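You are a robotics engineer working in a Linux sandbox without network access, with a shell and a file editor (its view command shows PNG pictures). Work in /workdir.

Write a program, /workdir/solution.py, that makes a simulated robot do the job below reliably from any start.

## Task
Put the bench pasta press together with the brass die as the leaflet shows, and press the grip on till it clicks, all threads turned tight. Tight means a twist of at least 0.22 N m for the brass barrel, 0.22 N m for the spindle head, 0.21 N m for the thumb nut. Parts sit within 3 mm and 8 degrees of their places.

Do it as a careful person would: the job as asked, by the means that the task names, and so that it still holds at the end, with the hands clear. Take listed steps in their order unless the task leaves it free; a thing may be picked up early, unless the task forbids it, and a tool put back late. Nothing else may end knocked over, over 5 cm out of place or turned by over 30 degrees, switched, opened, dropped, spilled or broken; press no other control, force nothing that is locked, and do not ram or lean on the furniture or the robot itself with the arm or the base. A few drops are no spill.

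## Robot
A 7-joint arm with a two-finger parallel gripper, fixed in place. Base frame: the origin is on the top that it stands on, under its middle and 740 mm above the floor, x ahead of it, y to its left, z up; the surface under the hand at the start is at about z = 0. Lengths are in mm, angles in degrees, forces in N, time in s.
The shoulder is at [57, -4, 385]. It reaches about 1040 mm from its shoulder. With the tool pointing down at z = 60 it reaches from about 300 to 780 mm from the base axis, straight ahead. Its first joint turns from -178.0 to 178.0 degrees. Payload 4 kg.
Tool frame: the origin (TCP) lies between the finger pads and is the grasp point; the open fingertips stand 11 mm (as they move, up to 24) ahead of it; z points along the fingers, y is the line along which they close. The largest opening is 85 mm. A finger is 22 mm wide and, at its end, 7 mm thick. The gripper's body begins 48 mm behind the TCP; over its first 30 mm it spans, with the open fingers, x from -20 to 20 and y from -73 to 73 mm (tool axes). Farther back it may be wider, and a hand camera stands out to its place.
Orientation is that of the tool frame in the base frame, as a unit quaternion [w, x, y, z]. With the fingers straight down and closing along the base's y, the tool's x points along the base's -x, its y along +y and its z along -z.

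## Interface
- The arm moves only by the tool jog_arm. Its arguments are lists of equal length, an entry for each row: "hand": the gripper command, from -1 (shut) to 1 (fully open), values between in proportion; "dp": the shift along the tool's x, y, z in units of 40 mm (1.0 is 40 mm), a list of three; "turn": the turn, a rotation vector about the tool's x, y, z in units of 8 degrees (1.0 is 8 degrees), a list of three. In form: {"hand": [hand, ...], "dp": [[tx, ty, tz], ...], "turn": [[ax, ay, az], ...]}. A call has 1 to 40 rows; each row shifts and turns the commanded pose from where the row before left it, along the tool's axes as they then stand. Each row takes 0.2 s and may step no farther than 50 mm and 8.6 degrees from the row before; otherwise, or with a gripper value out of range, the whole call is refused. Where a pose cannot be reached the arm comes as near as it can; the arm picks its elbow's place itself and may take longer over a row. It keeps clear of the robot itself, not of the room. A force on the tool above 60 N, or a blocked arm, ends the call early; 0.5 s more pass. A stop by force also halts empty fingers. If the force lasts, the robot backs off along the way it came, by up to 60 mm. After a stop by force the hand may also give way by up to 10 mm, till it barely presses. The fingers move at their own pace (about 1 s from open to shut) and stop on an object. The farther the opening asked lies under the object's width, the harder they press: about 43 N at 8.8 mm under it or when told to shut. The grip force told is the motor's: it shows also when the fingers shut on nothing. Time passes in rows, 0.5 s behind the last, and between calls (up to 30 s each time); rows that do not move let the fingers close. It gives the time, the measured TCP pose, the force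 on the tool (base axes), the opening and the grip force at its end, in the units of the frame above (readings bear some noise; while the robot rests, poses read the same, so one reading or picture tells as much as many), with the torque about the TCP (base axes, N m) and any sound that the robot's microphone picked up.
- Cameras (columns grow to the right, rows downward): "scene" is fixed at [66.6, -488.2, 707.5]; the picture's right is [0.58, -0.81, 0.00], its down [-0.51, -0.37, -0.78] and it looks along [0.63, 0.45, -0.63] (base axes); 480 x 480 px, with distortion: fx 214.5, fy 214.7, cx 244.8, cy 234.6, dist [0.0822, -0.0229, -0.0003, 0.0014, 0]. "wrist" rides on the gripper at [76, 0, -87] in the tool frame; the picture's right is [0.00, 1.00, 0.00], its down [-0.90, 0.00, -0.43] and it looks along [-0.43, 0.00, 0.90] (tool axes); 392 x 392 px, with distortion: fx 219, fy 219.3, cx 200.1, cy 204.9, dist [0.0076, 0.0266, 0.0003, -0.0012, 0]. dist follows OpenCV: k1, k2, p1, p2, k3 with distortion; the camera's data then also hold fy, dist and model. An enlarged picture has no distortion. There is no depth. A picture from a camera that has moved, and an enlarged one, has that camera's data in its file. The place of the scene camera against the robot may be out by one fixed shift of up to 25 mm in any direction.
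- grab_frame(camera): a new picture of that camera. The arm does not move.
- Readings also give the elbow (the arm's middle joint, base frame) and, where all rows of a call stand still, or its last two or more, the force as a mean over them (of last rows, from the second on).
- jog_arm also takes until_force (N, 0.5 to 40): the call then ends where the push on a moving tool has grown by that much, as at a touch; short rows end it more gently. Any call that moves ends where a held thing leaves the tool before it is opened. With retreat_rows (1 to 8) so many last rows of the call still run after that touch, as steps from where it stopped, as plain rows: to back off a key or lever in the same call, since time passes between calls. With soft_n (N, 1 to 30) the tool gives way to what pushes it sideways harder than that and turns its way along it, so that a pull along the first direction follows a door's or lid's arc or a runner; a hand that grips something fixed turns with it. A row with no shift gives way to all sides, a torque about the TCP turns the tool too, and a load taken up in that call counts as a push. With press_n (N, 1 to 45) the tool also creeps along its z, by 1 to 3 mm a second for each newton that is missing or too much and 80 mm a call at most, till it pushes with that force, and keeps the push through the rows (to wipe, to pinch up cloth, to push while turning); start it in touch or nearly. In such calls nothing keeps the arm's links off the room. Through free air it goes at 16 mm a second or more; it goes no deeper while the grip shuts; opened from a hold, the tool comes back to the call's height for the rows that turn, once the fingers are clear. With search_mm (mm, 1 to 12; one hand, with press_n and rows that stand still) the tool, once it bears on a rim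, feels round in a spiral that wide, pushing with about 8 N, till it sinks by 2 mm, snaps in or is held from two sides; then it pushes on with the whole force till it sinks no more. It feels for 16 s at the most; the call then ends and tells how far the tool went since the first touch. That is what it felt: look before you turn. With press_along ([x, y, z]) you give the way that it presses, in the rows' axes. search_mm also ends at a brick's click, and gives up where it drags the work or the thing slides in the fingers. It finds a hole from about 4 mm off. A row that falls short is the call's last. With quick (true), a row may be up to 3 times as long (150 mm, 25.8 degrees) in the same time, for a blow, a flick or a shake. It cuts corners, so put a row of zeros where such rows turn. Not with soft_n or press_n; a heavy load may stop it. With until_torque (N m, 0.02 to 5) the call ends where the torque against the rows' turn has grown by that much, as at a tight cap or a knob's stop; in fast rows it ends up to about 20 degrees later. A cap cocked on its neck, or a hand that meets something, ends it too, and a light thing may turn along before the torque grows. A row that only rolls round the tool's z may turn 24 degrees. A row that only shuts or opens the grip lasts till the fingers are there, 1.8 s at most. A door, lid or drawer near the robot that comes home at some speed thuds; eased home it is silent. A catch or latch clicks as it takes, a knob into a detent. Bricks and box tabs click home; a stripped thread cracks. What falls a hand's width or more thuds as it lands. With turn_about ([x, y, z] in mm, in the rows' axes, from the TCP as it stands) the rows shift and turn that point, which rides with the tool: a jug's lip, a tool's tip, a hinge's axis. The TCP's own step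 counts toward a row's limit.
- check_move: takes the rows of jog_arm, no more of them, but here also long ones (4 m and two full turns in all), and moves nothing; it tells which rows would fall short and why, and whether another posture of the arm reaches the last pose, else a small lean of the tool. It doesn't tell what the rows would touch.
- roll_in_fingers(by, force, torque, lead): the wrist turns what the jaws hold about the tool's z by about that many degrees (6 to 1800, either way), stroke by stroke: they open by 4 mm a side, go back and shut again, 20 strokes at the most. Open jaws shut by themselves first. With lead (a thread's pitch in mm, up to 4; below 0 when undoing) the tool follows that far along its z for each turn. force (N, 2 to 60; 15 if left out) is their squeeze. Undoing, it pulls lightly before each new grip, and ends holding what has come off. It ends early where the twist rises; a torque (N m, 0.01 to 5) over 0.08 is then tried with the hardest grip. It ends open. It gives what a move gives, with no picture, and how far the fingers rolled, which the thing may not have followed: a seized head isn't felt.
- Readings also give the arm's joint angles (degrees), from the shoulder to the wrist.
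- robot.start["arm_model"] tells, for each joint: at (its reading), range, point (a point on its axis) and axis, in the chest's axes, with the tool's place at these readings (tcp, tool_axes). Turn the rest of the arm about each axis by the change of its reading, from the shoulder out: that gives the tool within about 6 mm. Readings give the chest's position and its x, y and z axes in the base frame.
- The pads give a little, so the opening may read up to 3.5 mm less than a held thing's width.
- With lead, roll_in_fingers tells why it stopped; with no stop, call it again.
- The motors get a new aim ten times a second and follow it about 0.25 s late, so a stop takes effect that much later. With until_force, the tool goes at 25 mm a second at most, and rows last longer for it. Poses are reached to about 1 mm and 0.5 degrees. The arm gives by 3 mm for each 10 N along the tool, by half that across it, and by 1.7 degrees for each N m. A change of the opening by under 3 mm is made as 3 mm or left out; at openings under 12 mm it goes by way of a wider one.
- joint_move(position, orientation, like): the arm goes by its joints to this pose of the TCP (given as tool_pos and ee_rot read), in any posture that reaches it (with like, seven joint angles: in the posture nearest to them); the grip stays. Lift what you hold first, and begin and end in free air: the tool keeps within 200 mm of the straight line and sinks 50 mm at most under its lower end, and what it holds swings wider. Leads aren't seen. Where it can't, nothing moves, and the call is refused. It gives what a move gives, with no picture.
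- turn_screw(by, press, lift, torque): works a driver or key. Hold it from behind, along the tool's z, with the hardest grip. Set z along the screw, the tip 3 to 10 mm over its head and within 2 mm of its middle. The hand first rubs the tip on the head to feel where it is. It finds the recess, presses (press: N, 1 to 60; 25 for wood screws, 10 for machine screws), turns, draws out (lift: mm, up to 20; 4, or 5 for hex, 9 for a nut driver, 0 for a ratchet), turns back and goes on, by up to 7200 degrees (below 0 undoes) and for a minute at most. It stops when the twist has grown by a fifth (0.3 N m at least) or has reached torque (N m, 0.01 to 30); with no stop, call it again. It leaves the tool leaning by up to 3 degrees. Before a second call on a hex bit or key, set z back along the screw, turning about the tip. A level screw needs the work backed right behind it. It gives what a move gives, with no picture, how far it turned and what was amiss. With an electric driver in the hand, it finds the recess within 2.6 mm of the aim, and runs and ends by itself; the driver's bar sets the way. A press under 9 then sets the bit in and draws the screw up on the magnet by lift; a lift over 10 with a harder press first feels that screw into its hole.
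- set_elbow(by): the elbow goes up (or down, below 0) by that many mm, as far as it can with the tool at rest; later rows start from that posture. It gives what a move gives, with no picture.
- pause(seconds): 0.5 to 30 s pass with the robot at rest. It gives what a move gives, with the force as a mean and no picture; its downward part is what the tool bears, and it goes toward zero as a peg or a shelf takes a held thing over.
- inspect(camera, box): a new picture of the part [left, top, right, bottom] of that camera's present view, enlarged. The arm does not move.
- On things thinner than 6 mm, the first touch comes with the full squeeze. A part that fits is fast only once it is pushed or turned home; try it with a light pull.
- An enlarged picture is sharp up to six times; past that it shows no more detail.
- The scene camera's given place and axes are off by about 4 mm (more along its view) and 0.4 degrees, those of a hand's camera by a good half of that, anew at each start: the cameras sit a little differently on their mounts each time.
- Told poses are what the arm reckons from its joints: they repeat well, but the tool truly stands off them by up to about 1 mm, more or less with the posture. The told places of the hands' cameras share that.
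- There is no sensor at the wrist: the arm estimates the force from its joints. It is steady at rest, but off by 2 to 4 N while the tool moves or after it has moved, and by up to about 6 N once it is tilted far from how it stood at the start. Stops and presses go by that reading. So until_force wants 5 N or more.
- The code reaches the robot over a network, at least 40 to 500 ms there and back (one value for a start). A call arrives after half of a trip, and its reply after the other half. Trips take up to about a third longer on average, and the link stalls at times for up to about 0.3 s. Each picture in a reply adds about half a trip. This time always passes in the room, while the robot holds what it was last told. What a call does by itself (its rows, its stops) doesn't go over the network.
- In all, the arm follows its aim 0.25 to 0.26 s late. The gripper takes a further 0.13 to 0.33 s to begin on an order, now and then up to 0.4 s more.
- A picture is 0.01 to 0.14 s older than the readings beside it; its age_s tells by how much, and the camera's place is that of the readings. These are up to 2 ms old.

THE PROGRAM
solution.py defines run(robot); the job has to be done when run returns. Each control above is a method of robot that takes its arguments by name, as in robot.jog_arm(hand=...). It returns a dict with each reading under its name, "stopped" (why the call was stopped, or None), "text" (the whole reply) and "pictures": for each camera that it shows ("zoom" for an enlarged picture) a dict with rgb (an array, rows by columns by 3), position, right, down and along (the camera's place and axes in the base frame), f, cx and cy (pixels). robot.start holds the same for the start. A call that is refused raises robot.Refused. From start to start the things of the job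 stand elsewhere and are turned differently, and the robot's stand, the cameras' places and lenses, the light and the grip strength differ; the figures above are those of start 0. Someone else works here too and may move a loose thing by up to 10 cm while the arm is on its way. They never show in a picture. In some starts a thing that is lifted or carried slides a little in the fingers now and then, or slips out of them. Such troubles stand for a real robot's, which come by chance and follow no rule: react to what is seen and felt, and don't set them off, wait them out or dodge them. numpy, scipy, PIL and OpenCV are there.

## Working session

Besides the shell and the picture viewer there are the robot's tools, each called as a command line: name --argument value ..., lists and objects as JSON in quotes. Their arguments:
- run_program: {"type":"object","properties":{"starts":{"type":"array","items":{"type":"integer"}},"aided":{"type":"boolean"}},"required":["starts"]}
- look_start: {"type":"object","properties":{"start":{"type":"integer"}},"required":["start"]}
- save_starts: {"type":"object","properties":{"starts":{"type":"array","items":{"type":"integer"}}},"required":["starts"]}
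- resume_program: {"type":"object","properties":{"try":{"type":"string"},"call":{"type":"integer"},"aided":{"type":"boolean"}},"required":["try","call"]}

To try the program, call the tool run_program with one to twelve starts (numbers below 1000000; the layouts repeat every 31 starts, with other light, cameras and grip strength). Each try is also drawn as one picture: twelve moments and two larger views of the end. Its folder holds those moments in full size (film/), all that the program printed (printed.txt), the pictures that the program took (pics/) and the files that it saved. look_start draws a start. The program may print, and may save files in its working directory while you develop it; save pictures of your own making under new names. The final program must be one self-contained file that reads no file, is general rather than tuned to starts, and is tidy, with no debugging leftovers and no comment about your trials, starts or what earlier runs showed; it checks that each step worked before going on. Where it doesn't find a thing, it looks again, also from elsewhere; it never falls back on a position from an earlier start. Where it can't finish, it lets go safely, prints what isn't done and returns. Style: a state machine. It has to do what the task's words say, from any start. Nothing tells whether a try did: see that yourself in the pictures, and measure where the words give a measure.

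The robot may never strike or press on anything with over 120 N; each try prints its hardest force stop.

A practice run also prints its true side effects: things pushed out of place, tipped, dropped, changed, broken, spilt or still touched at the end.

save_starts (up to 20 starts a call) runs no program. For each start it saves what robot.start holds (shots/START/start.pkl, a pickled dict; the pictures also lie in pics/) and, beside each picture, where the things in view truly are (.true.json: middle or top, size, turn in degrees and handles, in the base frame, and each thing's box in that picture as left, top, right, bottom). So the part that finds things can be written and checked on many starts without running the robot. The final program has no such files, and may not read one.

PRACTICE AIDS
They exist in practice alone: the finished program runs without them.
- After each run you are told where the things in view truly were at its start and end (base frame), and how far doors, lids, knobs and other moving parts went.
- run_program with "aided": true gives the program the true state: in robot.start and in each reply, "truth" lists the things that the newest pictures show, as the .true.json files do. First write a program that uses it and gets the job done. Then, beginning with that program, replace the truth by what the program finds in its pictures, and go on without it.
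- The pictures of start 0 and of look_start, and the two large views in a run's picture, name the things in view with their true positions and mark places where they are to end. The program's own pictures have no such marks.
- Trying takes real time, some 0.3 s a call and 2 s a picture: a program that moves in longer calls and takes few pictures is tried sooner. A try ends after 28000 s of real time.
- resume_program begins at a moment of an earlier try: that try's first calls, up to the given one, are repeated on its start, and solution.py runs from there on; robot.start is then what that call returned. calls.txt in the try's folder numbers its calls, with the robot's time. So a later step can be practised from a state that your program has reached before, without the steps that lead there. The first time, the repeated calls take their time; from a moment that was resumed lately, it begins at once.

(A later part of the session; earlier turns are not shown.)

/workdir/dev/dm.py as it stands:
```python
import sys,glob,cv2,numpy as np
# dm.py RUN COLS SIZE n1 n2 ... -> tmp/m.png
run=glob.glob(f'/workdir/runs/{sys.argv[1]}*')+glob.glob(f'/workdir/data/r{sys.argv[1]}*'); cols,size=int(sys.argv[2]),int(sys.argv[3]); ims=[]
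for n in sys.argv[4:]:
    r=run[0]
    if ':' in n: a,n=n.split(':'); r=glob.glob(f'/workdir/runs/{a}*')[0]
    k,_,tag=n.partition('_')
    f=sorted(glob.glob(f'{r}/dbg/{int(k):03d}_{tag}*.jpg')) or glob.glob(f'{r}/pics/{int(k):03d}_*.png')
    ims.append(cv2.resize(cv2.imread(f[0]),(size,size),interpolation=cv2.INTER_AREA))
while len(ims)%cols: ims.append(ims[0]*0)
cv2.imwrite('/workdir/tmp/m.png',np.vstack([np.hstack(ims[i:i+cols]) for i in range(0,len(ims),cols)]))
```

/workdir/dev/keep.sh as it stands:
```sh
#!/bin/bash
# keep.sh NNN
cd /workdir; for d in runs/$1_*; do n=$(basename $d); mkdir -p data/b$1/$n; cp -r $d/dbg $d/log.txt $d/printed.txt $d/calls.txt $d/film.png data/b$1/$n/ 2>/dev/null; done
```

View /workdir/runs/038_start176/film.png

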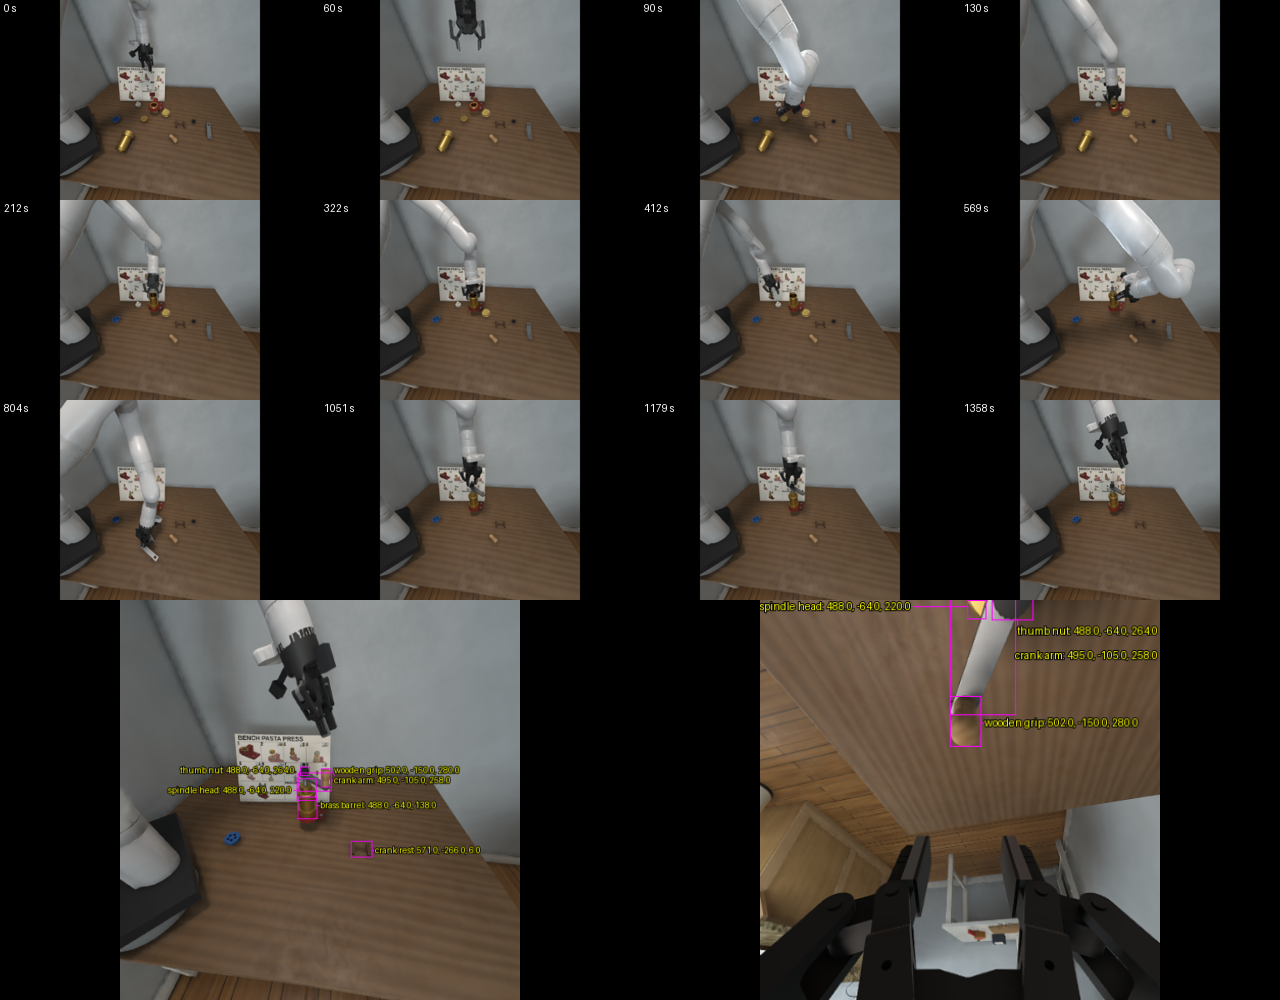

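run_program --starts '[155,156,157,158,159,160,161,162,163,164,165,166]'

```text
start 155: the program ran to its end; ended at 1208 s after 409 calls; force stops 0; side effects: none; picture: runs/039_start155/film.png
truly, at the start (base frame, mm): brass die middle [373.0, -124.0, 9.0], turned -12.0 degrees; piston middle [317.0, 188.0, 21.0], turned -28.0 degrees; crank arm middle [700.0, -289.0, 14.0], turned 49.0 degrees; brass barrel middle [257.0, 31.0, 33.0], turned 158.0 degrees; spindle head middle [777.0, -35.0, 19.0], turned 13.0 degrees; thumb nut middle [520.0, -112.0, 10.0], turned 83.0 degrees; wooden grip middle [663.0, -211.0, 13.0], turned 138.0 degrees; leaflet middle [531.0, 257.0, 133.0], turned -29.0 degrees
truly, at the end (base frame, mm): crank arm middle [445.0, -25.0, 258.0], turned -50.0 degrees; brass barrel middle [417.0, 7.0, 138.0], turned 121.0 degrees; spindle head middle [417.0, 7.0, 220.0], turned 131.0 degrees; thumb nut middle [417.0, 7.0, 264.0], turned 102.0 degrees; wooden grip middle [474.0, -60.0, 280.0], turned 90.0 degrees; crank rest middle [500.0, -196.0, 6.0], turned -45.0 degrees
94 45 TAKE the brass die has been moved
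The press is together: its threads are tight and the grip has clicked on.

start 156: the program ran to its end; ended at 1106 s after 392 calls; force stops 0; side effects: none; picture: runs/039_start156/film.png
truly, at the start (base frame, mm): brass die middle [282.0, 270.0, 9.0], turned -134.0 degrees; piston middle [148.0, 403.0, 21.0], turned -80.0 degrees; crank arm middle [541.0, 183.0, 14.0], turned -12.0 degrees; brass barrel middle [354.0, 92.0, 33.0], turned -157.0 degrees; spindle head middle [495.0, 321.0, 19.0], turned 27.0 degrees; thumb nut middle [641.0, 144.0, 10.0], turned -93.0 degrees; wooden grip middle [750.0, 199.0, 13.0], turned 145.0 degrees; leaflet middle [370.0, 574.0, 133.0], turned -4.0 degrees; blue die middle [120.0, 210.0, 9.0], turned 0.0 degrees
truly, at the end (base frame, mm): crank arm middle [420.0, 329.0, 258.0], turned 44.0 degrees; brass barrel middle [390.0, 300.0, 138.0], turned -78.0 degrees; spindle head middle [390.0, 300.0, 220.0], turned -45.0 degrees; thumb nut middle [390.0, 300.0, 264.0], turned -116.0 degrees; wooden grip middle [453.0, 362.0, 280.0], turned 134.0 degrees; leaflet middle [370.0, 574.0, 133.0], turned -4.0 degrees
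95 44 TAKE the brass die has left the fingers
The press is together: its threads are tight and the grip has clicked on.

start 157: the program ran to its end; ended at 1164 s after 414 calls; force stops 0; side effects: none; picture: runs/039_start157/film.png
truly, at the start (base frame, mm): brass die middle [250.0, 256.0, 9.0], turned 158.0 degrees; piston middle [87.0, 347.0, 21.0], turned 13.0 degrees; crank arm middle [643.0, 146.0, 26.0], turned 145.0 degrees; brass barrel middle [510.0, 308.0, 33.0], turned 147.0 degrees; spindle head middle [477.0, 105.0, 19.0], turned -86.0 degrees; thumb nut middle [674.0, 281.0, 10.0], turned 123.0 degrees; wooden grip middle [613.0, 420.0, 13.0], turned 147.0 degrees; crank rest middle [633.0, 166.0, 6.0], turned -31.0 degrees
truly, at the end (base frame, mm): crank arm middle [425.0, 273.0, 258.0], turned 33.0 degrees; brass barrel middle [390.0, 250.0, 138.0], turned -58.0 degrees; spindle head middle [390.0, 250.0, 220.0], turned 123.0 degrees; thumb nut middle [390.0, 250.0, 264.0], turned -179.0 degrees; wooden grip middle [464.0, 297.0, 280.0], turned 121.0 degrees; leaflet middle [336.0, 533.0, 133.0], turned 7.0 degrees
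106 47 TAKE the brass die has been moved
129 65 TAKE the brass die has left the fingers
The press is together: its threads are tight and the grip has clicked on.

start 158: the program ran to its end; ended at 1119 s after 402 calls; force stops 0; side effects: none; picture: runs/039_start158/film.png
truly, at the start (base frame, mm): brass die middle [287.0, 303.0, 9.0], turned -22.0 degrees; piston middle [120.0, 325.0, 21.0], turned -11.0 degrees; crank arm middle [759.0, 103.0, 14.0], turned -63.0 degrees; brass barrel middle [470.0, 208.0, 33.0], turned 127.0 degrees; spindle head middle [555.0, 392.0, 19.0], turned 122.0 degrees; thumb nut middle [609.0, 319.0, 10.0], turned -60.0 degrees; wooden grip middle [681.0, 292.0, 13.0], turned -46.0 degrees; crank rest middle [642.0, 165.0, 6.0], turned 0.0 degrees; blue die middle [170.0, 160.0, 9.0], turned 0.0 degrees
truly, at the end (base frame, mm): crank arm middle [477.0, 230.0, 258.0], turned -28.0 degrees; brass barrel middle [440.0, 250.0, 138.0], turned -77.0 degrees; spindle head middle [440.0, 250.0, 220.0], turned -118.0 degrees; thumb nut middle [440.0, 250.0, 264.0], turned -114.0 degrees; wooden grip middle [518.0, 209.0, 280.0], turned -76.0 degrees; crank rest middle [642.0, 165.0, 6.0], turned 0.0 degrees
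696 275 TAKE the fingers did not get hold of the thumb nut
The press is together: its threads are tight and the grip has clicked on.

start 159: the program ran to its end; ended at 1713 s after 682 calls; force stops 0; side effects: none; picture: runs/039_start159/film.png
truly, at the start (base frame, mm): brass die middle [471.0, -283.0, 9.0], turned -79.0 degrees; piston middle [319.0, 273.0, 21.0], turned 58.0 degrees; crank arm middle [574.0, 52.0, 14.0], turned 140.0 degrees; brass barrel middle [253.0, 171.0, 33.0], turned 142.0 degrees; spindle head middle [633.0, -144.0, 19.0], turned -44.0 degrees; thumb nut middle [375.0, -47.0, 10.0], turned 77.0 degrees; wooden grip middle [684.0, -227.0, 13.0], turned -139.0 degrees; crank rest middle [571.0, -266.0, 6.0], turned -45.0 degrees
truly, at the end (base frame, mm): crank arm middle [497.0, -104.0, 258.0], turned -78.0 degrees; brass barrel middle [488.0, -64.0, 138.0], turned -105.0 degrees; spindle head middle [488.0, -64.0, 220.0], turned 13.0 degrees; thumb nut middle [488.0, -64.0, 264.0], turned 41.0 degrees; wooden grip middle [507.0, -149.0, 282.0], turned -98.0 degrees; crank rest middle [571.0, -266.0, 6.0], turned -45.0 degrees
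1165 406 TAKE the wooden grip did not come away
1317 475 TAKE the wooden grip did not come away
1468 544 TAKE the wooden grip did not come away
1602 616 TAKE the wooden grip did not come away
Not done: wooden grip; the wooden grip does not sit right.

start 160: the program ran to its end; ended at 779 s after 430 calls; force stops 0; side effects: none; picture: runs/039_start160/film.png
truly, at the start (base frame, mm): brass die middle [167.0, 307.0, 9.0], turned -32.0 degrees; piston middle [339.0, 241.0, 21.0], turned 122.0 degrees; crank arm middle [602.0, 118.0, 14.0], turned 36.0 degrees; brass barrel middle [79.0, 508.0, 33.0], turned -111.0 degrees; spindle head middle [789.0, 307.0, 19.0], turned -1.0 degrees; thumb nut middle [457.0, 260.0, 10.0], turned 121.0 degrees; wooden grip middle [532.0, 338.0, 13.0], turned 85.0 degrees; blue die middle [120.0, 210.0, 9.0], turned 0.0 degrees
truly, at the end (base frame, mm): brass die middle [405.0, 20.0, 26.0], turned -133.0 degrees; piston middle [339.0, 241.0, 21.0], turned 122.0 degrees; crank arm middle [602.0, 118.0, 14.0], turned 36.0 degrees; brass barrel middle [79.0, 508.0, 33.0], turned -111.0 degrees; spindle head middle [789.0, 307.0, 19.0], turned -1.0 degrees; thumb nut middle [457.0, 260.0, 10.0], turned 121.0 degrees; wooden grip middle [532.0, 338.0, 13.0], turned 85.0 degrees; crank rest middle [592.0, 215.0, 6.0], turned 0.0 degrees; blue die middle [120.0, 210.0, 9.0], turned 0.0 degrees; leaflet middle [477.0, 583.0, 133.0], turned -5.0 degrees
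105 49 MOUNT the arm was stopped on its way: the held thing left the tool; the commanded pose is now the measured one
186 92 LOCATE the brass die is no longer where it was
253 137 SURVEY the brass die is nowhere on the table
277 147 CHECK the brass die is not on the press
352 193 SURVEY the brass die is nowhere on the table
377 203 CHECK the brass die is not on the press
454 249 SURVEY the brass die is nowhere on the table
477 259 CHECK the brass die is not on the press
552 307 SURVEY the brass die is nowhere on the table
577 317 CHECK the brass die is not on the press
652 363 SURVEY the brass die is nowhere on the table
676 373 CHECK the brass die is not on the press
752 419 SURVEY the brass die is nowhere on the table
776 429 CHECK the brass die is not on the press
Not done: brass die, brass barrel, piston, spindle head, crank arm, thumb nut, wooden grip; the brass die is not on the press.

start 161: the program ran to its end; ended at 1144 s after 415 calls; force stops 0; side effects: none; picture: runs/039_start161/film.png
truly, at the start (base frame, mm): brass die middle [2.0, 450.0, 9.0], turned -167.0 degrees; piston middle [145.0, 318.0, 21.0], turned -116.0 degrees; crank arm middle [649.0, 218.0, 14.0], turned -106.0 degrees; brass barrel middle [228.0, 281.0, 33.0], turned -90.0 degrees; spindle head middle [738.0, 168.0, 19.0], turned -129.0 degrees; thumb nut middle [749.0, 401.0, 10.0], turned 82.0 degrees; wooden grip middle [459.0, 354.0, 13.0], turned -62.0 degrees; crank rest middle [569.0, 259.0, 6.0], turned 18.0 degrees
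truly, at the end (base frame, mm): crank arm middle [376.0, 321.0, 258.0], turned 29.0 degrees; brass barrel middle [340.0, 300.0, 138.0], turned -78.0 degrees; spindle head middle [340.0, 300.0, 220.0], turned 120.0 degrees; thumb nut middle [340.0, 300.0, 264.0], turned 38.0 degrees; wooden grip middle [416.0, 343.0, 280.0], turned -62.0 degrees; leaflet middle [390.0, 599.0, 133.0], turned 4.0 degrees
The press is together: its threads are tight and the grip has clicked on.

start 162: the program ran to its end; ended at 1229 s after 402 calls; force stops 0; side effects: none; picture: runs/039_start162/film.png
truly, at the start (base frame, mm): brass die middle [748.0, 319.0, 9.0], turned -180.0 degrees; piston middle [638.0, 104.0, 21.0], turned -51.0 degrees; crank arm middle [458.0, -37.0, 14.0], turned -72.0 degrees; brass barrel middle [710.0, 197.0, 33.0], turned 36.0 degrees; spindle head middle [483.0, 244.0, 19.0], turned 113.0 degrees; thumb nut middle [234.0, 105.0, 10.0], turned 26.0 degrees; wooden grip middle [402.0, -166.0, 13.0], turned -151.0 degrees; leaflet middle [738.0, -54.0, 133.0], turned -141.0 degrees; crank rest middle [369.0, -72.0, 6.0], turned -119.0 degrees
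truly, at the end (base frame, mm): crank arm middle [465.0, 57.0, 258.0], turned -151.0 degrees; brass barrel middle [502.0, 78.0, 138.0], turned 119.0 degrees; spindle head middle [502.0, 78.0, 220.0], turned -60.0 degrees; thumb nut middle [502.0, 78.0, 264.0], turned -72.0 degrees; wooden grip middle [425.0, 35.0, 280.0], turned -90.0 degrees; crank rest middle [369.0, -72.0, 6.0], turned -119.0 degrees
389 143 TAKE the piston has left the fingers
The press is together: its threads are tight and the grip has clicked on.

start 163: the program ran to its end; ended at 1499 s after 478 calls; force stops 0; side effects: none; picture: runs/039_start163/film.png
truly, at the start (base frame, mm): brass die middle [177.0, 427.0, 9.0], turned 11.0 degrees; piston middle [222.0, 321.0, 21.0], turned 41.0 degrees; crank arm middle [535.0, 444.0, 14.0], turned 149.0 degrees; brass barrel middle [372.0, 227.0, 33.0], turned -12.0 degrees; spindle head middle [763.0, 221.0, 19.0], turned -36.0 degrees; thumb nut middle [518.0, 287.0, 10.0], turned 113.0 degrees; wooden grip middle [524.0, 49.0, 13.0], turned -96.0 degrees; leaflet middle [339.0, 611.0, 133.0], turned 2.0 degrees; blue die middle [120.0, 210.0, 9.0], turned 0.0 degrees
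truly, at the end (base frame, mm): crank arm middle [423.0, 275.0, 258.0], turned -38.0 degrees; brass barrel middle [390.0, 300.0, 138.0], turned 159.0 degrees; spindle head middle [390.0, 300.0, 220.0], turned 53.0 degrees; thumb nut middle [390.0, 300.0, 264.0], turned 77.0 degrees; wooden grip middle [460.0, 246.0, 280.0], turned -60.0 degrees; crank rest middle [592.0, 215.0, 6.0], turned 0.0 degrees
173 74 MOUNT the arm was stopped on its way: the held thing left the tool; the commanded pose is now the measured one
631 230 MOUNT the arm was stopped on its way: the held thing left the tool; the commanded pose is now the measured one
The press is together: its threads are tight and the grip has clicked on.

start 164: the program ran to its end; ended at 2215 s after 908 calls; force stops 0; side effects: none; picture: runs/039_start164/film.png
truly, at the start (base frame, mm): brass die middle [254.0, 367.0, 9.0], turned 159.0 degrees; piston middle [244.0, 197.0, 21.0], turned -134.0 degrees; crank arm middle [647.0, 315.0, 23.0], turned 172.0 degrees; brass barrel middle [358.0, 39.0, 33.0], turned 120.0 degrees; spindle head middle [487.0, 254.0, 19.0], turned -174.0 degrees; thumb nut middle [350.0, 258.0, 10.0], turned 49.0 degrees; wooden grip middle [753.0, 279.0, 13.0], turned 140.0 degrees
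truly, at the end (base frame, mm): crank arm middle [428.0, 282.0, 240.0], turned -26.0 degrees; brass barrel middle [390.0, 300.0, 138.0], turned 133.0 degrees; spindle head middle [390.0, 300.0, 220.0], turned -116.0 degrees; thumb nut middle [390.0, 300.0, 264.0], turned 85.0 degrees; wooden grip middle [468.0, 260.0, 280.0], turned 162.0 degrees; crank rest middle [604.0, 297.0, 6.0], turned -37.0 degrees; leaflet middle [488.0, 555.0, 133.0], turned -11.0 degrees
217 91 TAKE the brass barrel doesn't show in the fingers
514 188 TAKE the spindle head has left the fingers
647 248 MOUNT the arm was stopped on its way: the held thing left the tool; the commanded pose is now the measured one
706 281 MOUNT the arm was stopped on its way: the held thing left the tool; the commanded pose is now the measured one
1008 374 TAKE the crank arm has left the fingers
1515 541 PRESS the grip did not click
1541 557 PRESS the grip did not click
1611 596 PRESS the grip did not click
1631 606 CHECK the wooden grip is not on the press
1703 640 MOUNT the arm was stopped on its way: the held thing left the tool; the commanded pose is now the measured one
1768 669 MOUNT the arm was stopped on its way: the held thing left the tool; the commanded pose is now the measured one
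1831 700 MOUNT the arm was stopped on its way: the held thing left the tool; the commanded pose is now the measured one
1936 754 PRESS the grip did not click
2009 792 PRESS the grip did not click
2085 837 PRESS the grip did not click
2107 848 CHECK the wooden grip is not on the press
2213 904 PRESS the grip did not click
Not done: wooden grip; the grip did not click.

start 165: the program ran to its end; ended at 1216 s after 383 calls; force stops 0; side effects: none; picture: runs/039_start165/film.png
truly, at the start (base frame, mm): brass die middle [38.0, 371.0, 9.0], turned -16.0 degrees; piston middle [383.0, 233.0, 21.0], turned -15.0 degrees; crank arm middle [727.0, 143.0, 14.0], turned -77.0 degrees; brass barrel middle [162.0, 311.0, 33.0], turned 25.0 degrees; spindle head middle [473.0, 252.0, 19.0], turned -118.0 degrees; thumb nut middle [620.0, 159.0, 10.0], turned -179.0 degrees; wooden grip middle [524.0, 389.0, 13.0], turned 98.0 degrees; leaflet middle [320.0, 562.0, 133.0], turned 6.0 degrees; blue die middle [120.0, 210.0, 9.0], turned 0.0 degrees
truly, at the end (base frame, mm): crank arm middle [431.0, 292.0, 258.0], turned -12.0 degrees; brass barrel middle [390.0, 300.0, 138.0], turned -46.0 degrees; spindle head middle [390.0, 300.0, 220.0], turned -101.0 degrees; thumb nut middle [390.0, 300.0, 264.0], turned 178.0 degrees; wooden grip middle [476.0, 282.0, 280.0], turned -5.0 degrees; crank rest middle [592.0, 215.0, 6.0], turned 0.0 degrees
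1086 327 TAKE the wooden grip has been moved
The press is together: its threads are tight and the grip has clicked on.

start 166: the program ran to its end; ended at 1249 s after 430 calls; force stops 0; side effects: none; picture: runs/039_start166/film.png
truly, at the start (base frame, mm): brass die middle [296.0, -185.0, 9.0], turned 104.0 degrees; piston middle [386.0, -187.0, 21.0], turned 160.0 degrees; crank arm middle [70.0, -409.0, 14.0], turned -26.0 degrees; brass barrel middle [280.0, -79.0, 33.0], turned -10.0 degrees; spindle head middle [136.0, -284.0, 19.0], turned -70.0 degrees; thumb nut middle [219.0, -425.0, 10.0], turned 127.0 degrees; wooden grip middle [318.0, -540.0, 13.0], turned -98.0 degrees; leaflet middle [550.0, -341.0, 133.0], turned -89.0 degrees
truly, at the end (base frame, mm): crank arm middle [256.0, -381.0, 258.0], turned -81.0 degrees; brass barrel middle [250.0, -340.0, 138.0], turned -135.0 degrees; spindle head middle [250.0, -340.0, 220.0], turned -170.0 degrees; thumb nut middle [250.0, -340.0, 264.0], turned 135.0 degrees; wooden grip middle [263.0, -427.0, 280.0], turned -151.0 degrees; crank rest middle [165.0, -542.0, 6.0], turned -90.0 degrees
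The press is together: its threads are tight and the grip has clicked on.
```

```bash
cd /workdir; dev/keep.sh 039; cp -r src data/b039/src; grep -v '^>>' data/b039/039_start159/log.txt | awk '/===== LOCATE 6/{f=1} f' | head -60 | cut -c1-170
```

```text
===== LOCATE 6 t 1033.3 call 346
spot 349 wooden grip score 0.89 len 207
spot 349 [ 684. -227.   15.] ('wooden grip', array([ 683.5, -226.9,   12.8]), 0.89, 102)
refine 350 wooden grip score 0.87 len 420 [ 683.7 -226.8   12.8] 86
refine 352 wooden grip score 0.87 len 420 [ 683.7 -226.8   12.8] 86
===== TAKE 6 t 1039.9 call 352
plan MOUNT 2.1 w 26.5 open 48.5 lean 6 pitch 80 [15.5  0.  41.7] 1.0 0.0
confirm 355 wooden grip score 0.97 len 215 [-0.4 -0.5 -0.8] [ 0.  -0.2 -0. ] 0.95
held 360 wooden grip score 0.96 len 155 ([0.96, 0.95, 0.95, 0.95, 0.96], 5) [0.2 0.3] [ 663.8 -244.3   81. ]
===== MOUNT 6 t 1055.5 call 360
held 364 wooden grip score 0.91 len 158 ([0.9, 0.91, 0.91, 0.91, 0.89], 5) [0.7 0.2] [ 503.6 -150.1  283.5]
stack 364 crank arm score 0.82 len 171 [-0.4 -0.  -0.2]
off 0.9 0.3
depth -1.8058262373458547
held 367 wooden grip score 0.93 len 157 ([0.93, 0.92, 0.92, 0.93, 0.92], 5) [0.4 0.4] [ 503.9 -149.9  254.3]
===== CHECK 7 t 1073.3 call 369
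check 374 wooden grip score 0.92 len 213 [ 0.3 -0.4 -1.4] 0.5 -0.0
===== PRESS 7 t 1082.4 call 374
stack 377 wooden grip score 0.87 len 180 [-0.1 -0.3 -0.3]
stack 386 thumb nut score 0.87 len 170 [-0.1 -0.5 -0.2]
===== CHECK 7 t 1132.1 call 391
check 394 wooden grip score 0.93 len 211 [ 5.3  1.  -0.5] 0.5 -0.0
check 396 wooden grip score 0.82 len 427 [ 5.3  0.9 -0.3] 0.2 -0.0
check 399 wooden grip score 0.73 len 642 [ 5.2  1.  -0.2] 0.3 0.0
===== TAKE 6 t 1151.2 call 399
plan MOUNT 1.0 w 26.5 open 48.5 lean 0 pitch 0 [ 0.   0.  52.3] 0.9 0.0
confirm 402 wooden grip score 0.86 len 210 [-0.   0.8 -0.5] [0. 0. 0.] 0.86
SETBACK the wooden grip did not come away
===== RECOVER 6 t 1165.2 call 406
===== MOUNT 6 t 1169.5 call 408
held 410 wooden grip score 0.8 len 152 ([0.8, 0.8, 0.42, 0.79, 0.33], 5) [0.3 0.7] [ 503.9 -150.6  284. ]
stack 410 crank arm score 0.56 len 200 [5.5 1.7 0.1]
off 5.8 0.5
held 412 wooden grip score 0.84 len 158 ([0.84, 0.84, 0.84, 0.84, 0.84], 5) [0.2 0.3] [ 509.5 -148.1  284. ]
stack 412 crank arm score 0.57 len 177 [5.5 1.7 0.1]
off 0.5 0.4
depth -0.9100136174160696
held 415 wooden grip score 0.81 len 154 ([0.8, 0.8, 0.8, 0.81, 0.8], 5) [0.6 0.7] [ 509.5 -148.   255.5]
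===== CHECK 7 t 1180.3 call 417
check 419 wooden grip score 0.79 len 214 [ 5.8  1.9 -1.1] 0.6 -0.0
check 421 wooden grip score 0.83 len 428 [ 5.9  1.6 -1. ] 0.2 -0.0
check 425 wooden grip score 0.77 len 643 [ 6.   1.5 -1.1] 0.1 -0.0
===== TAKE 6 t 1195.5 call 425
plan MOUNT 1.0 w 26.5 open 48.5 lean 0 pitch 0 [ 0.   0.  52.3] 0.9 0.0
confirm 429 wooden grip score 0.89 len 209 [0.1 0.3 0.1] [0. 0. 0.] 0.89
held 434 wooden grip score 0.83 len 158 ([0.83, 0.83, 0.83, 0.84, 0.82], 5) [0.3 0.4] [ 478.9 -148.4  318.1]
===== MOUNT 6 t 1212.4 call 434
held 436 wooden grip score 0.85 len 154 ([0.83, 0.83, 0.83, 0.85, 0.83], 5) [0.7 0.5] [ 503.3 -149.8  284. ]
stack 436 crank arm score 0.86 len 256 [ 0.4  0.5 -0. ]
off 0.9 0.5
depth -0.4094114014567083
held 439 wooden grip score 0.81 len 159 ([0.81, 0.81, 0.82, 0.81, 0.81], 5) [0.8 0.3] [ 504.7 -150.   255.1]
===== CHECK 7 t 1222.2 call 441
check 443 wooden grip score 0.87 len 211 [ 1.6  0.2 -2. ] 0.1 -0.0
===== PRESS 7 t 1225.1 call 443
stack 446 wooden grip score 0.89 len 181 [ 0.7  0.3 -0.2]
stack 455 thumb nut score 0.83 len 170 [-0.  -0.2 -0.2]
===== CHECK 7 t 1284.7 call 460
check 463 wooden grip score 0.89 len 215 [ 4.   0.3 -0.7] 0.5 -0.0
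check 465 wooden grip score 0.85 len 431 [ 3.8  0.4 -0.4] 0.3 0.0
```

```bash
cd /workdir; L=data/b039/039_start159/log.txt; grep -E "^square|^crank|^check.*crank" $L | cut -c1-200; awk '/===== PRESS 7 t 1082/{f=1} /===== TAKE 6 t 1151/{f=0} f' $L | cut -c1-260; echo; awk '/===== TAKE 6 t 1151/{f=1} /===== PRESS 7 t 1225/{f=0} f' $L | grep -E "^>>.*jog" | cut -c1-220
```

```text
square [[73, 13], [73, 13], [74, 13], [74, 14], [73, 14], [24, 38], [13, 56], [18, 73], [73, 103]] stand -45.2
check 268 crank arm score 0.85 len 597 [0.4 0.1 0. ] 7.9 -0.3
crank 346 crank arm score 0.9 len 498 -34.5
===== PRESS 7 t 1082.4 call 374
>> 375 jog_arm {} 3 1084.7 [504.2, -150.7, 369.3] [-1.7, -0.8, 1.0] 0.04 0.0 [-8, 14, -2, 103, 27, 51, 110] {}
>> 376 joint_move {} 0 1086.9 [503.9, -150.2, 362.0] [1.3, -0.6, 1.8] -0.18 0.0 [-20, 24, -1, 84, 0, 72, 109] {}
stack 377 wooden grip score 0.87 len 180 [-0.1 -0.3 -0.3]
>> 378 jog_arm {} 2 1088.2 [503.5, -150.3, 340.3] [0.1, 1.8, 2.4] 0.07 0.0 [-20, 25, -1, 87, 1, 68, 109] {}
>> 379 jog_arm {'until_force': 6} 9 1090.2 [503.8, -150.4, 331.2] [1.1, 0.7, 3.8] 0.04 0.0 [-20, 25, -1, 88, 1, 67, 109] {'stopped': 'stopped in row 7: the force on the tool changed by as much as was asked; the commanded pose now lies on the ro'}
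>> 380 jog_arm {'press_n': 12} 6 1092.1 [504.4, -150.5, 330.9] [-0.8, -0.2, 12.0] 0.0 0.0 [-20, 25, -1, 88, 1, 66, 108] {}
>> 381 jog_arm {'press_n': 20} 6 1093.9 [504.3, -150.2, 329.8] [-3.7, 1.4, 20.1] 0.0 0.0 [-20, 25, -1, 88, 1, 66, 109] {'heard': 'snap'}
>> 382 jog_arm {} 6 1095.8 [503.5, -151.0, 360.8] [-1.8, -1.6, -0.4] 0.04 0.0 [-20, 24, -2, 84, 0, 72, 108] {}
>> 383 jog_arm {} 3 1097.8 [503.6, -151.0, 360.7] [-1.8, -1.6, -0.5] 0.04 43.7 [-20, 24, -2, 84, 0, 72, 108] {}
>> 384 joint_move {} 0 1099.2 [503.5, -150.2, 421.2] [1.9, -0.2, 0.3] 0.02 43.7 [-20, 22, -2, 76, 0, 82, 108] {}
>> 385 joint_move {} 0 1102.0 [488.1, -63.3, 328.0] [1.2, 0.2, 2.4] 0.06 43.7 [20, 24, 42, 96, -17, 66, 86] {}
stack 386 thumb nut score 0.87 len 170 [-0.1 -0.5 -0.2]
>> 387 jog_arm {'until_force': 12} 9 1104.7 [487.3, -64.1, 286.3] [0.7, 1.8, 4.4] 0.11 43.7 [18, 27, 39, 100, -20, 60, 88] {}
>> 388 roll_in_fingers {'by': 170.0, 'force': 25, 'lead': 1, 'torque': 0.33} 0 1117.1 [487.0, -64.4, 287.6] [-1.2, 1.5, 2.2] 0.08 41.3 [18, 27, 39, 101, -19, 59, 86] {'stopped': 'the twist at the wrist rose to the torque asked for', 'fingers rolled': '1.0', 's
>> 389 joint_move {} 0 1118.1 [487.7, -63.7, 286.8] [0.3, 1.5, 0.6] 0.07 41.3 [20, 27, 42, 101, -21, 60, 89] {}
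>> 390 roll_in_fingers {'by': 170.0, 'force': 25, 'lead': 1, 'torque': 0.33} 0 1130.9 [487.6, -63.5, 286.7] [0.4, 0.5, 3.9] -0.03 41.3 [20, 27, 41, 101, -20, 60, 86] {'stopped': 'the twist at the wrist rose to the torque asked for', 'fingers rolled': '1.0', 's
>> 391 jog_arm {} 3 1132.1 [487.6, -63.9, 327.8] [0.6, 0.5, 0.3] 0.06 41.3 [21, 24, 42, 97, -17, 66, 84] {}
===== CHECK 7 t 1132.1 call 391
>> 392 joint_move {} 0 1133.9 [486.9, -64.2, 387.8] [0.3, 0.0, 2.1] 0.05 41.3 [21, 21, 42, 89, -14, 76, 81] {}
>> 393 joint_move {} 0 1136.8 [504.5, -151.3, 367.5] [-3.5, -0.3, 0.3] 0.21 41.3 [-6, 14, 0, 104, 26, 50, 111] {}
check 394 wooden grip score 0.93 len 211 [ 5.3  1.  -0.5] 0.5 -0.0
>> 395 joint_move {} 0 1141.1 [503.1, -151.3, 367.2] [-0.1, 0.9, 0.6] 0.12 41.3 [-4, 30, 0, 78, 22, 83, 59] {}
check 396 wooden grip score 0.82 len 427 [ 5.3  0.9 -0.3] 0.2 -0.0
>> 397 joint_move {} 0 1144.5 [503.1, -151.2, 427.7] [-0.5, 2.2, -0.3] 0.09 41.3 [-4, 28, 0, 70, 22, 93, 63] {}
>> 398 joint_move {} 0 1151.2 [503.2, -149.8, 367.4] [0.2, 0.9, 2.7] -0.01 41.3 [-32, 32, 0, 75, -21, 87, -54] {}
check 399 wooden grip score 0.73 len 642 [ 5.2  1.  -0.2] 0.3 0.0

>> 400 jog_arm {} 3 1156.2 [503.3, -149.7, 367.5] [0.2, 0.8, 2.5] 0.0 49.1 [-32, 32, 0, 75, -21, 87, -54] {}
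>> 403 jog_arm {} 1 1159.5 [508.0, -148.2, 344.6] [1.0, -0.3, 3.0] 0.05 49.1 [-18, 25, 1, 86, 0, 69, -71] {}
>> 404 jog_arm {'until_force': 10} 8 1161.8 [508.7, -148.2, 306.3] [0.3, 1.5, 4.1] 0.13 49.1 [-17, 27, 2, 90, 0, 63, -71] {}
>> 405 jog_arm {} 3 1163.8 [508.4, -148.2, 306.4] [-0.3, 1.5, 4.4] 0.19 26.5 [-17, 27, 2, 90, 0, 63, -71] {}
>> 406 jog_arm {'until_force': 18} 6 1165.2 [506.5, -149.0, 306.6] [-3.1, -0.3, 2.1] 0.01 26.5 [-17, 27, 2, 90, -1, 63, -71] {'stopped': 'stopped in row 2: the force on the tool changed by as much as was asked; the comma
>> 408 jog_arm {} 5 1169.5 [508.5, -148.0, 367.4] [0.2, 2.0, -0.6] -0.04 26.5 [-17, 24, 2, 83, -1, 73, -71] {'heard': 'pop'}
>> 411 jog_arm {'until_force': 12} 2 1172.5 [508.7, -148.1, 336.1] [0.3, 0.9, 1.0] 0.0 26.5 [-17, 25, 2, 87, -1, 67, -71] {}
>> 413 jog_arm {'until_force': 10} 2 1174.1 [509.2, -148.1, 328.6] [-0.9, 0.1, 2.2] 0.16 26.5 [-17, 26, 2, 88, -1, 66, -71] {}
>> 414 jog_arm {'until_force': 8} 10 1176.8 [509.4, -148.1, 307.5] [0.4, 0.2, 6.2] 0.15 26.5 [-17, 27, 2, 90, -1, 63, -71] {}
>> 416 jog_arm {} 3 1179.1 [509.3, -148.3, 305.5] [0.1, -0.7, 3.1] 0.07 48.8 [-17, 27, 2, 90, -1, 62, -71] {}
>> 417 jog_arm {} 3 1180.3 [508.8, -148.0, 360.3] [-0.3, 0.0, 0.7] -0.04 48.8 [-16, 24, 3, 84, -1, 71, -71] {}
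>> 426 jog_arm {} 3 1199.9 [557.2, -57.2, 300.7] [-1.1, -0.3, 0.1] 0.2 48.8 [12, 49, 2, 64, 28, 95, -135] {}
>> 430 jog_arm {} 1 1204.8 [509.4, -148.5, 345.9] [0.3, 1.7, 1.9] 0.09 48.8 [-19, 25, 0, 85, 0, 70, -116] {}
>> 431 jog_arm {'until_force': 10} 8 1207.0 [509.5, -148.7, 307.7] [0.7, -0.2, 3.4] 0.15 48.8 [-18, 27, 0, 90, 0, 63, -116] {}
>> 432 jog_arm {} 3 1208.8 [509.4, -148.7, 307.9] [0.6, -0.2, 4.0] 0.14 26.9 [-18, 27, 0, 90, 0, 63, -116] {}
>> 433 jog_arm {'until_force': 18} 6 1212.4 [478.5, -148.4, 370.5] [0.6, -0.3, 0.7] -0.02 26.9 [-19, 20, 1, 88, 0, 72, -115] {}
>> 437 jog_arm {'until_force': 10} 2 1215.7 [504.3, -149.9, 328.4] [1.4, 0.3, 3.3] 0.02 26.9 [-17, 26, 2, 88, 0, 66, -116] {}
>> 438 jog_arm {'until_force': 8} 10 1218.3 [504.7, -149.4, 307.6] [-1.0, 1.3, 7.9] -0.07 26.9 [-17, 27, 2, 90, 0, 63, -116] {}
>> 440 jog_arm {} 3 1221.0 [504.7, -149.3, 307.7] [0.0, 0.9, 4.1] -0.07 48.4 [-17, 27, 2, 90, 0, 63, -116] {}
>> 441 jog_arm {} 3 1222.2 [504.3, -149.2, 360.1] [1.1, 0.8, 0.9] -0.05 48.4 [-17, 24, 2, 84, 0, 72, -116] {}
```

```bash
cd /workdir; L=data/b039/039_start164/log.txt; grep -v '^>>' $L | awk '/===== LOCATE 4/{f=1} /===== RECOVER 7 t 15[4-9]/{f=0} f' | grep -v "^spot" | head -90 | cut -c1-170
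```

```text
===== LOCATE 4 t 973.6 call 358
rest? [([602.0, 299.0], 0.69, 407), ([621.0, 326.0], 0.3, 342), ([633.0, 295.0], 0.19, 345)]
rest 364 crank rest score 0.0 len 0 [601.9 299.    6. ]
refine 365 crank arm score 0.9 len 1103 [647.1 314.   21.4] 13
refine 367 crank arm score 0.9 len 1103 [647.1 314.   21.4] 13
===== TAKE 4 t 984.8 call 367
plan MOUNT 2.1 w 24 open 46.0 lean 14 pitch 15 [23.7  0.  26.2] 1.0 0.0
confirm 370 crank arm score 0.94 len 483 [-0.7  0.4  0.1] [2.6 0.6 8.6] 0.59
SETBACK the crank arm has left the fingers
===== RECOVER 4 t 1008.2 call 374
===== CHECK 4 t 1012.5 call 376
check 380 spindle head score 0.74 len 972 [ 0.2 -0.7 -1.4] 0.4 -0.0
stack 381 spindle head score 0.75 len 302 [-1.1 -0.4 -0.1]
square [[12, 4], [11, 6], [81, 47], [82, 47], [82, 47], [81, 47], [81, 47], [81, 48], [43, 60]] stand -1.0
===== SURVEY 4 t 1021.3 call 381
===== LOCATE 4 t 1044.8 call 393
rest? [([603.0, 296.0], 0.71, 421), ([658.0, 331.0], 0.11, 336), ([702.0, 232.0], 0.02, 242)]
rest 398 crank rest score 0.0 len 0 [603.5 296.4   6. ]
refine 399 crank arm score 0.67 len 1215 [640.4 320.6  24.9] 13
refine 401 crank arm score 0.67 len 1215 [640.4 320.6  24.9] 13
===== TAKE 4 t 1054.6 call 401
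plan MOUNT 1.6 w 24 open 46.0 lean 17 pitch 30 [28.   0.  22.3] 0.9 0.0
confirm 407 crank arm score 0.76 len 477 [-0.6  0.1  0. ] [ -3.7  -2.  -18.6] 0.85
held 412 crank arm score 0.77 len 240 ([0.77, 0.78, 0.78, 0.78, 0.78], 5) [0.5 0.8] [671.1 341.6  72.2]
===== MOUNT 4 t 1079.7 call 412
held 415 crank arm score 0.91 len 240 ([0.88, 0.91, 0.91, 0.91, 0.91], 5) [0.9 1.9] [390.7 299.2 277.9]
stack 415 spindle head score 0.57 len 289 [-1.   0.5 -0.2]
off 2.3 1.9
depth -1.5822173767081154
held 418 crank arm score 0.91 len 182 ([0.91, 0.93, 0.92, 0.89, 0.84], 5) [0.2 0.2] [389.9 299.4 242.5]
===== CHECK 5 t 1095.8 call 420
check 423 crank arm score 0.8 len 575 [ 0.6  1.3 -0.3] 7.8 0.3
===== LOCATE 5 t 1101.0 call 423
refine 429 thumb nut score 0.72 len 350 [350.3 257.3   9.5] 0
refine 431 thumb nut score 0.72 len 350 [350.3 257.3   9.5] 0
===== TAKE 5 t 1111.0 call 431
plan MOUNT 2.7 w 27.6 open 49.6 lean 50 pitch 50 [ 2.3 -8.6 31. ] 1.8 0.0
confirm 435 thumb nut score 0.74 len 198 [-0.5  0.2 -0.4] [-0.2 -1.   0. ] 0.73
held 440 thumb nut score 0.89 len 149 ([0.88, 0.88, 0.88, 0.89, 0.45], 5) [0.5 0.5] [334.5 230.2  61.9]
===== MOUNT 5 t 1136.2 call 440
held 446 thumb nut score 0.84 len 137 ([0.82, 0.84, 0.84, 0.84, 0.84], 5) [0.9 0.1] [389.9 299.1 278.4]
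stack 446 crank arm score 0.68 len 244 [-1.2  0.7  0.6]
off 1.8 0.3
depth 0.886395829127764
held 449 thumb nut score 0.82 len 147 ([0.82, 0.82, 0.82, 0.82, 0.82], 5) [0.9 0.4] [390.1 299.5 260. ]
===== CHECK 6 t 1152.3 call 451
check 453 thumb nut score 0.9 len 171 [-0.4 -0.3 -0.3] 0.7 0.0
===== FASTEN 6 t 1154.8 call 453
stack 456 thumb nut score 0.86 len 169 [ 0.1 -0.5 -0.2]
===== CHECK 6 t 1439.0 call 497
check 499 thumb nut score 0.92 len 171 [ 0.2 -0.1 -1.4] 0.9 0.0
crank 500 crank arm score 0.75 len 495 -43.0
===== LOCATE 6 t 1441.5 call 500
refine 505 wooden grip score 0.65 len 509 [753.6 280.9  12.8] 86
refine 507 wooden grip score 0.65 len 509 [753.6 280.9  12.8] 86
===== TAKE 6 t 1451.2 call 507
plan MOUNT 2.7 w 26.5 open 48.5 lean 16 pitch 80 [17.9  4.8 42.3] 1.1 0.0
confirm 510 wooden grip score 0.83 len 274 [ 0.7 -0.2 -0.9] [ 0.4 -0.2  0. ] 0.83
held 515 wooden grip score 0.65 len 232 ([0.63, 0.65, 0.65, 0.65, 0.64], 5) [1.  0.4] [734.4 297.   80.3]
===== MOUNT 6 t 1466.7 call 515
REFUSED 516 joint_move it found no way there; nothing moved [14, 65, 0, 33, -14, 74, 130] [-12, 37, 0, 115, -74, 87, -28] [453. 219. 387.] [757.4, 250.4, 219.8]
held 520 wooden grip score 0.76 len 221 ([0.76, 0.74, 0.74, 0.74, 0.74], 5) [0.2 1. ] [453.7 237.3 284.2]
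stack 520 crank arm score 0.63 len 281 [-0.1 -1.5 -0.1]
off 0.4 1.1
depth -1.8657714885516157
held 523 wooden grip score 0.88 len 142 ([0.88, 0.86, 0.87, 0.86, 0.87], 5) [0.2 0.2] [453.5 237.9 254.5]
===== CHECK 7 t 1488.7 call 525
check 529 wooden grip score 0.87 len 212 [-0.1 -1.2 -2.6] 0.7 0.0
===== PRESS 7 t 1495.0 call 529
stack 532 wooden grip score 0.75 len 188 [ 1.  -0.8 -0.4]
SETBACK the grip did not click
===== RECOVER 7 t 1515.0 call 541
===== CHECK 7 t 1519.3 call 543
check 545 wooden grip score 0.81 len 212 [ 2.4  1.7 -2.7] 0.7 -0.0
===== PRESS 7 t 1521.5 call 545
stack 548 wooden grip score 0.74 len 196 [ 3.4  2.1 -0.7]
SETBACK the grip did not click
```

```bash
cd /workdir; ls data/b039/039_start164/dbg | grep -E '^(3[6-9]|4[0-2]).*jpg' | tr '\n' ' '; grep -v '^>>' data/b039/039_start164/log.txt | grep -E "^spot (38|39)" | cut -c1-150; python dev/dm.py 039_start164 4 392 365_refine 396_spot 399_refine 401_refine 407_confirm 412_held 415_held 423_check
```

```text
362_spot.jpg 363_spot.jpg 364_rest.jpg 365_refine.jpg 367_refine.jpg 370_confirm.jpg 380_check.jpg 381_stack.jpg 396_spot.jpg 397_spot.jpg 398_rest.jpg 399_refine.jpg 401_refine.jpg 407_confirm.jpg 412_held.jpg 415_held.jpg 415_stack.jpg 418_held.jpg 423_check.jpg 428_spot.jpg 429_refine.jpg spot 38 [347.8 256.4  15. ] ('thumb nut', array([348.7, 258.4,   9.5]), 0.92, 92)
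spot 385 [125.5 224.7  15. ] ('blue die', array([118.7, 213.3,   9. ]), 0.74, 115)
spot 386 [623.5 305.6  15. ] ('crank arm', array([638.5, 318.2,  30.1]), 0.75, 215)
spot 387 [760.3 272.   15. ] ('wooden grip', array([753.8, 277.2,  12.8]), 0.74, 100)
spot 388 [348.3 258.7  15. ] ('thumb nut', array([349.2, 258.3,   9.5]), 0.95, 99)
spot 389 [ 40.9 218.6  15. ] ('crank arm', array([ 25.5, 223. ,  12. ]), 0.62, 84)
spot 396 crank arm score 0.67 len 517
spot 396 [614.4 305.3  15. ] ('crank arm', array([640.4, 320.2,  27.2]), 0.67, 140)
spot 397 wooden grip score 0.65 len 279
spot 397 [756.1 275.7  15. ] ('wooden grip', array([753.6, 279. ,  12.8]), 0.65, 69)
```

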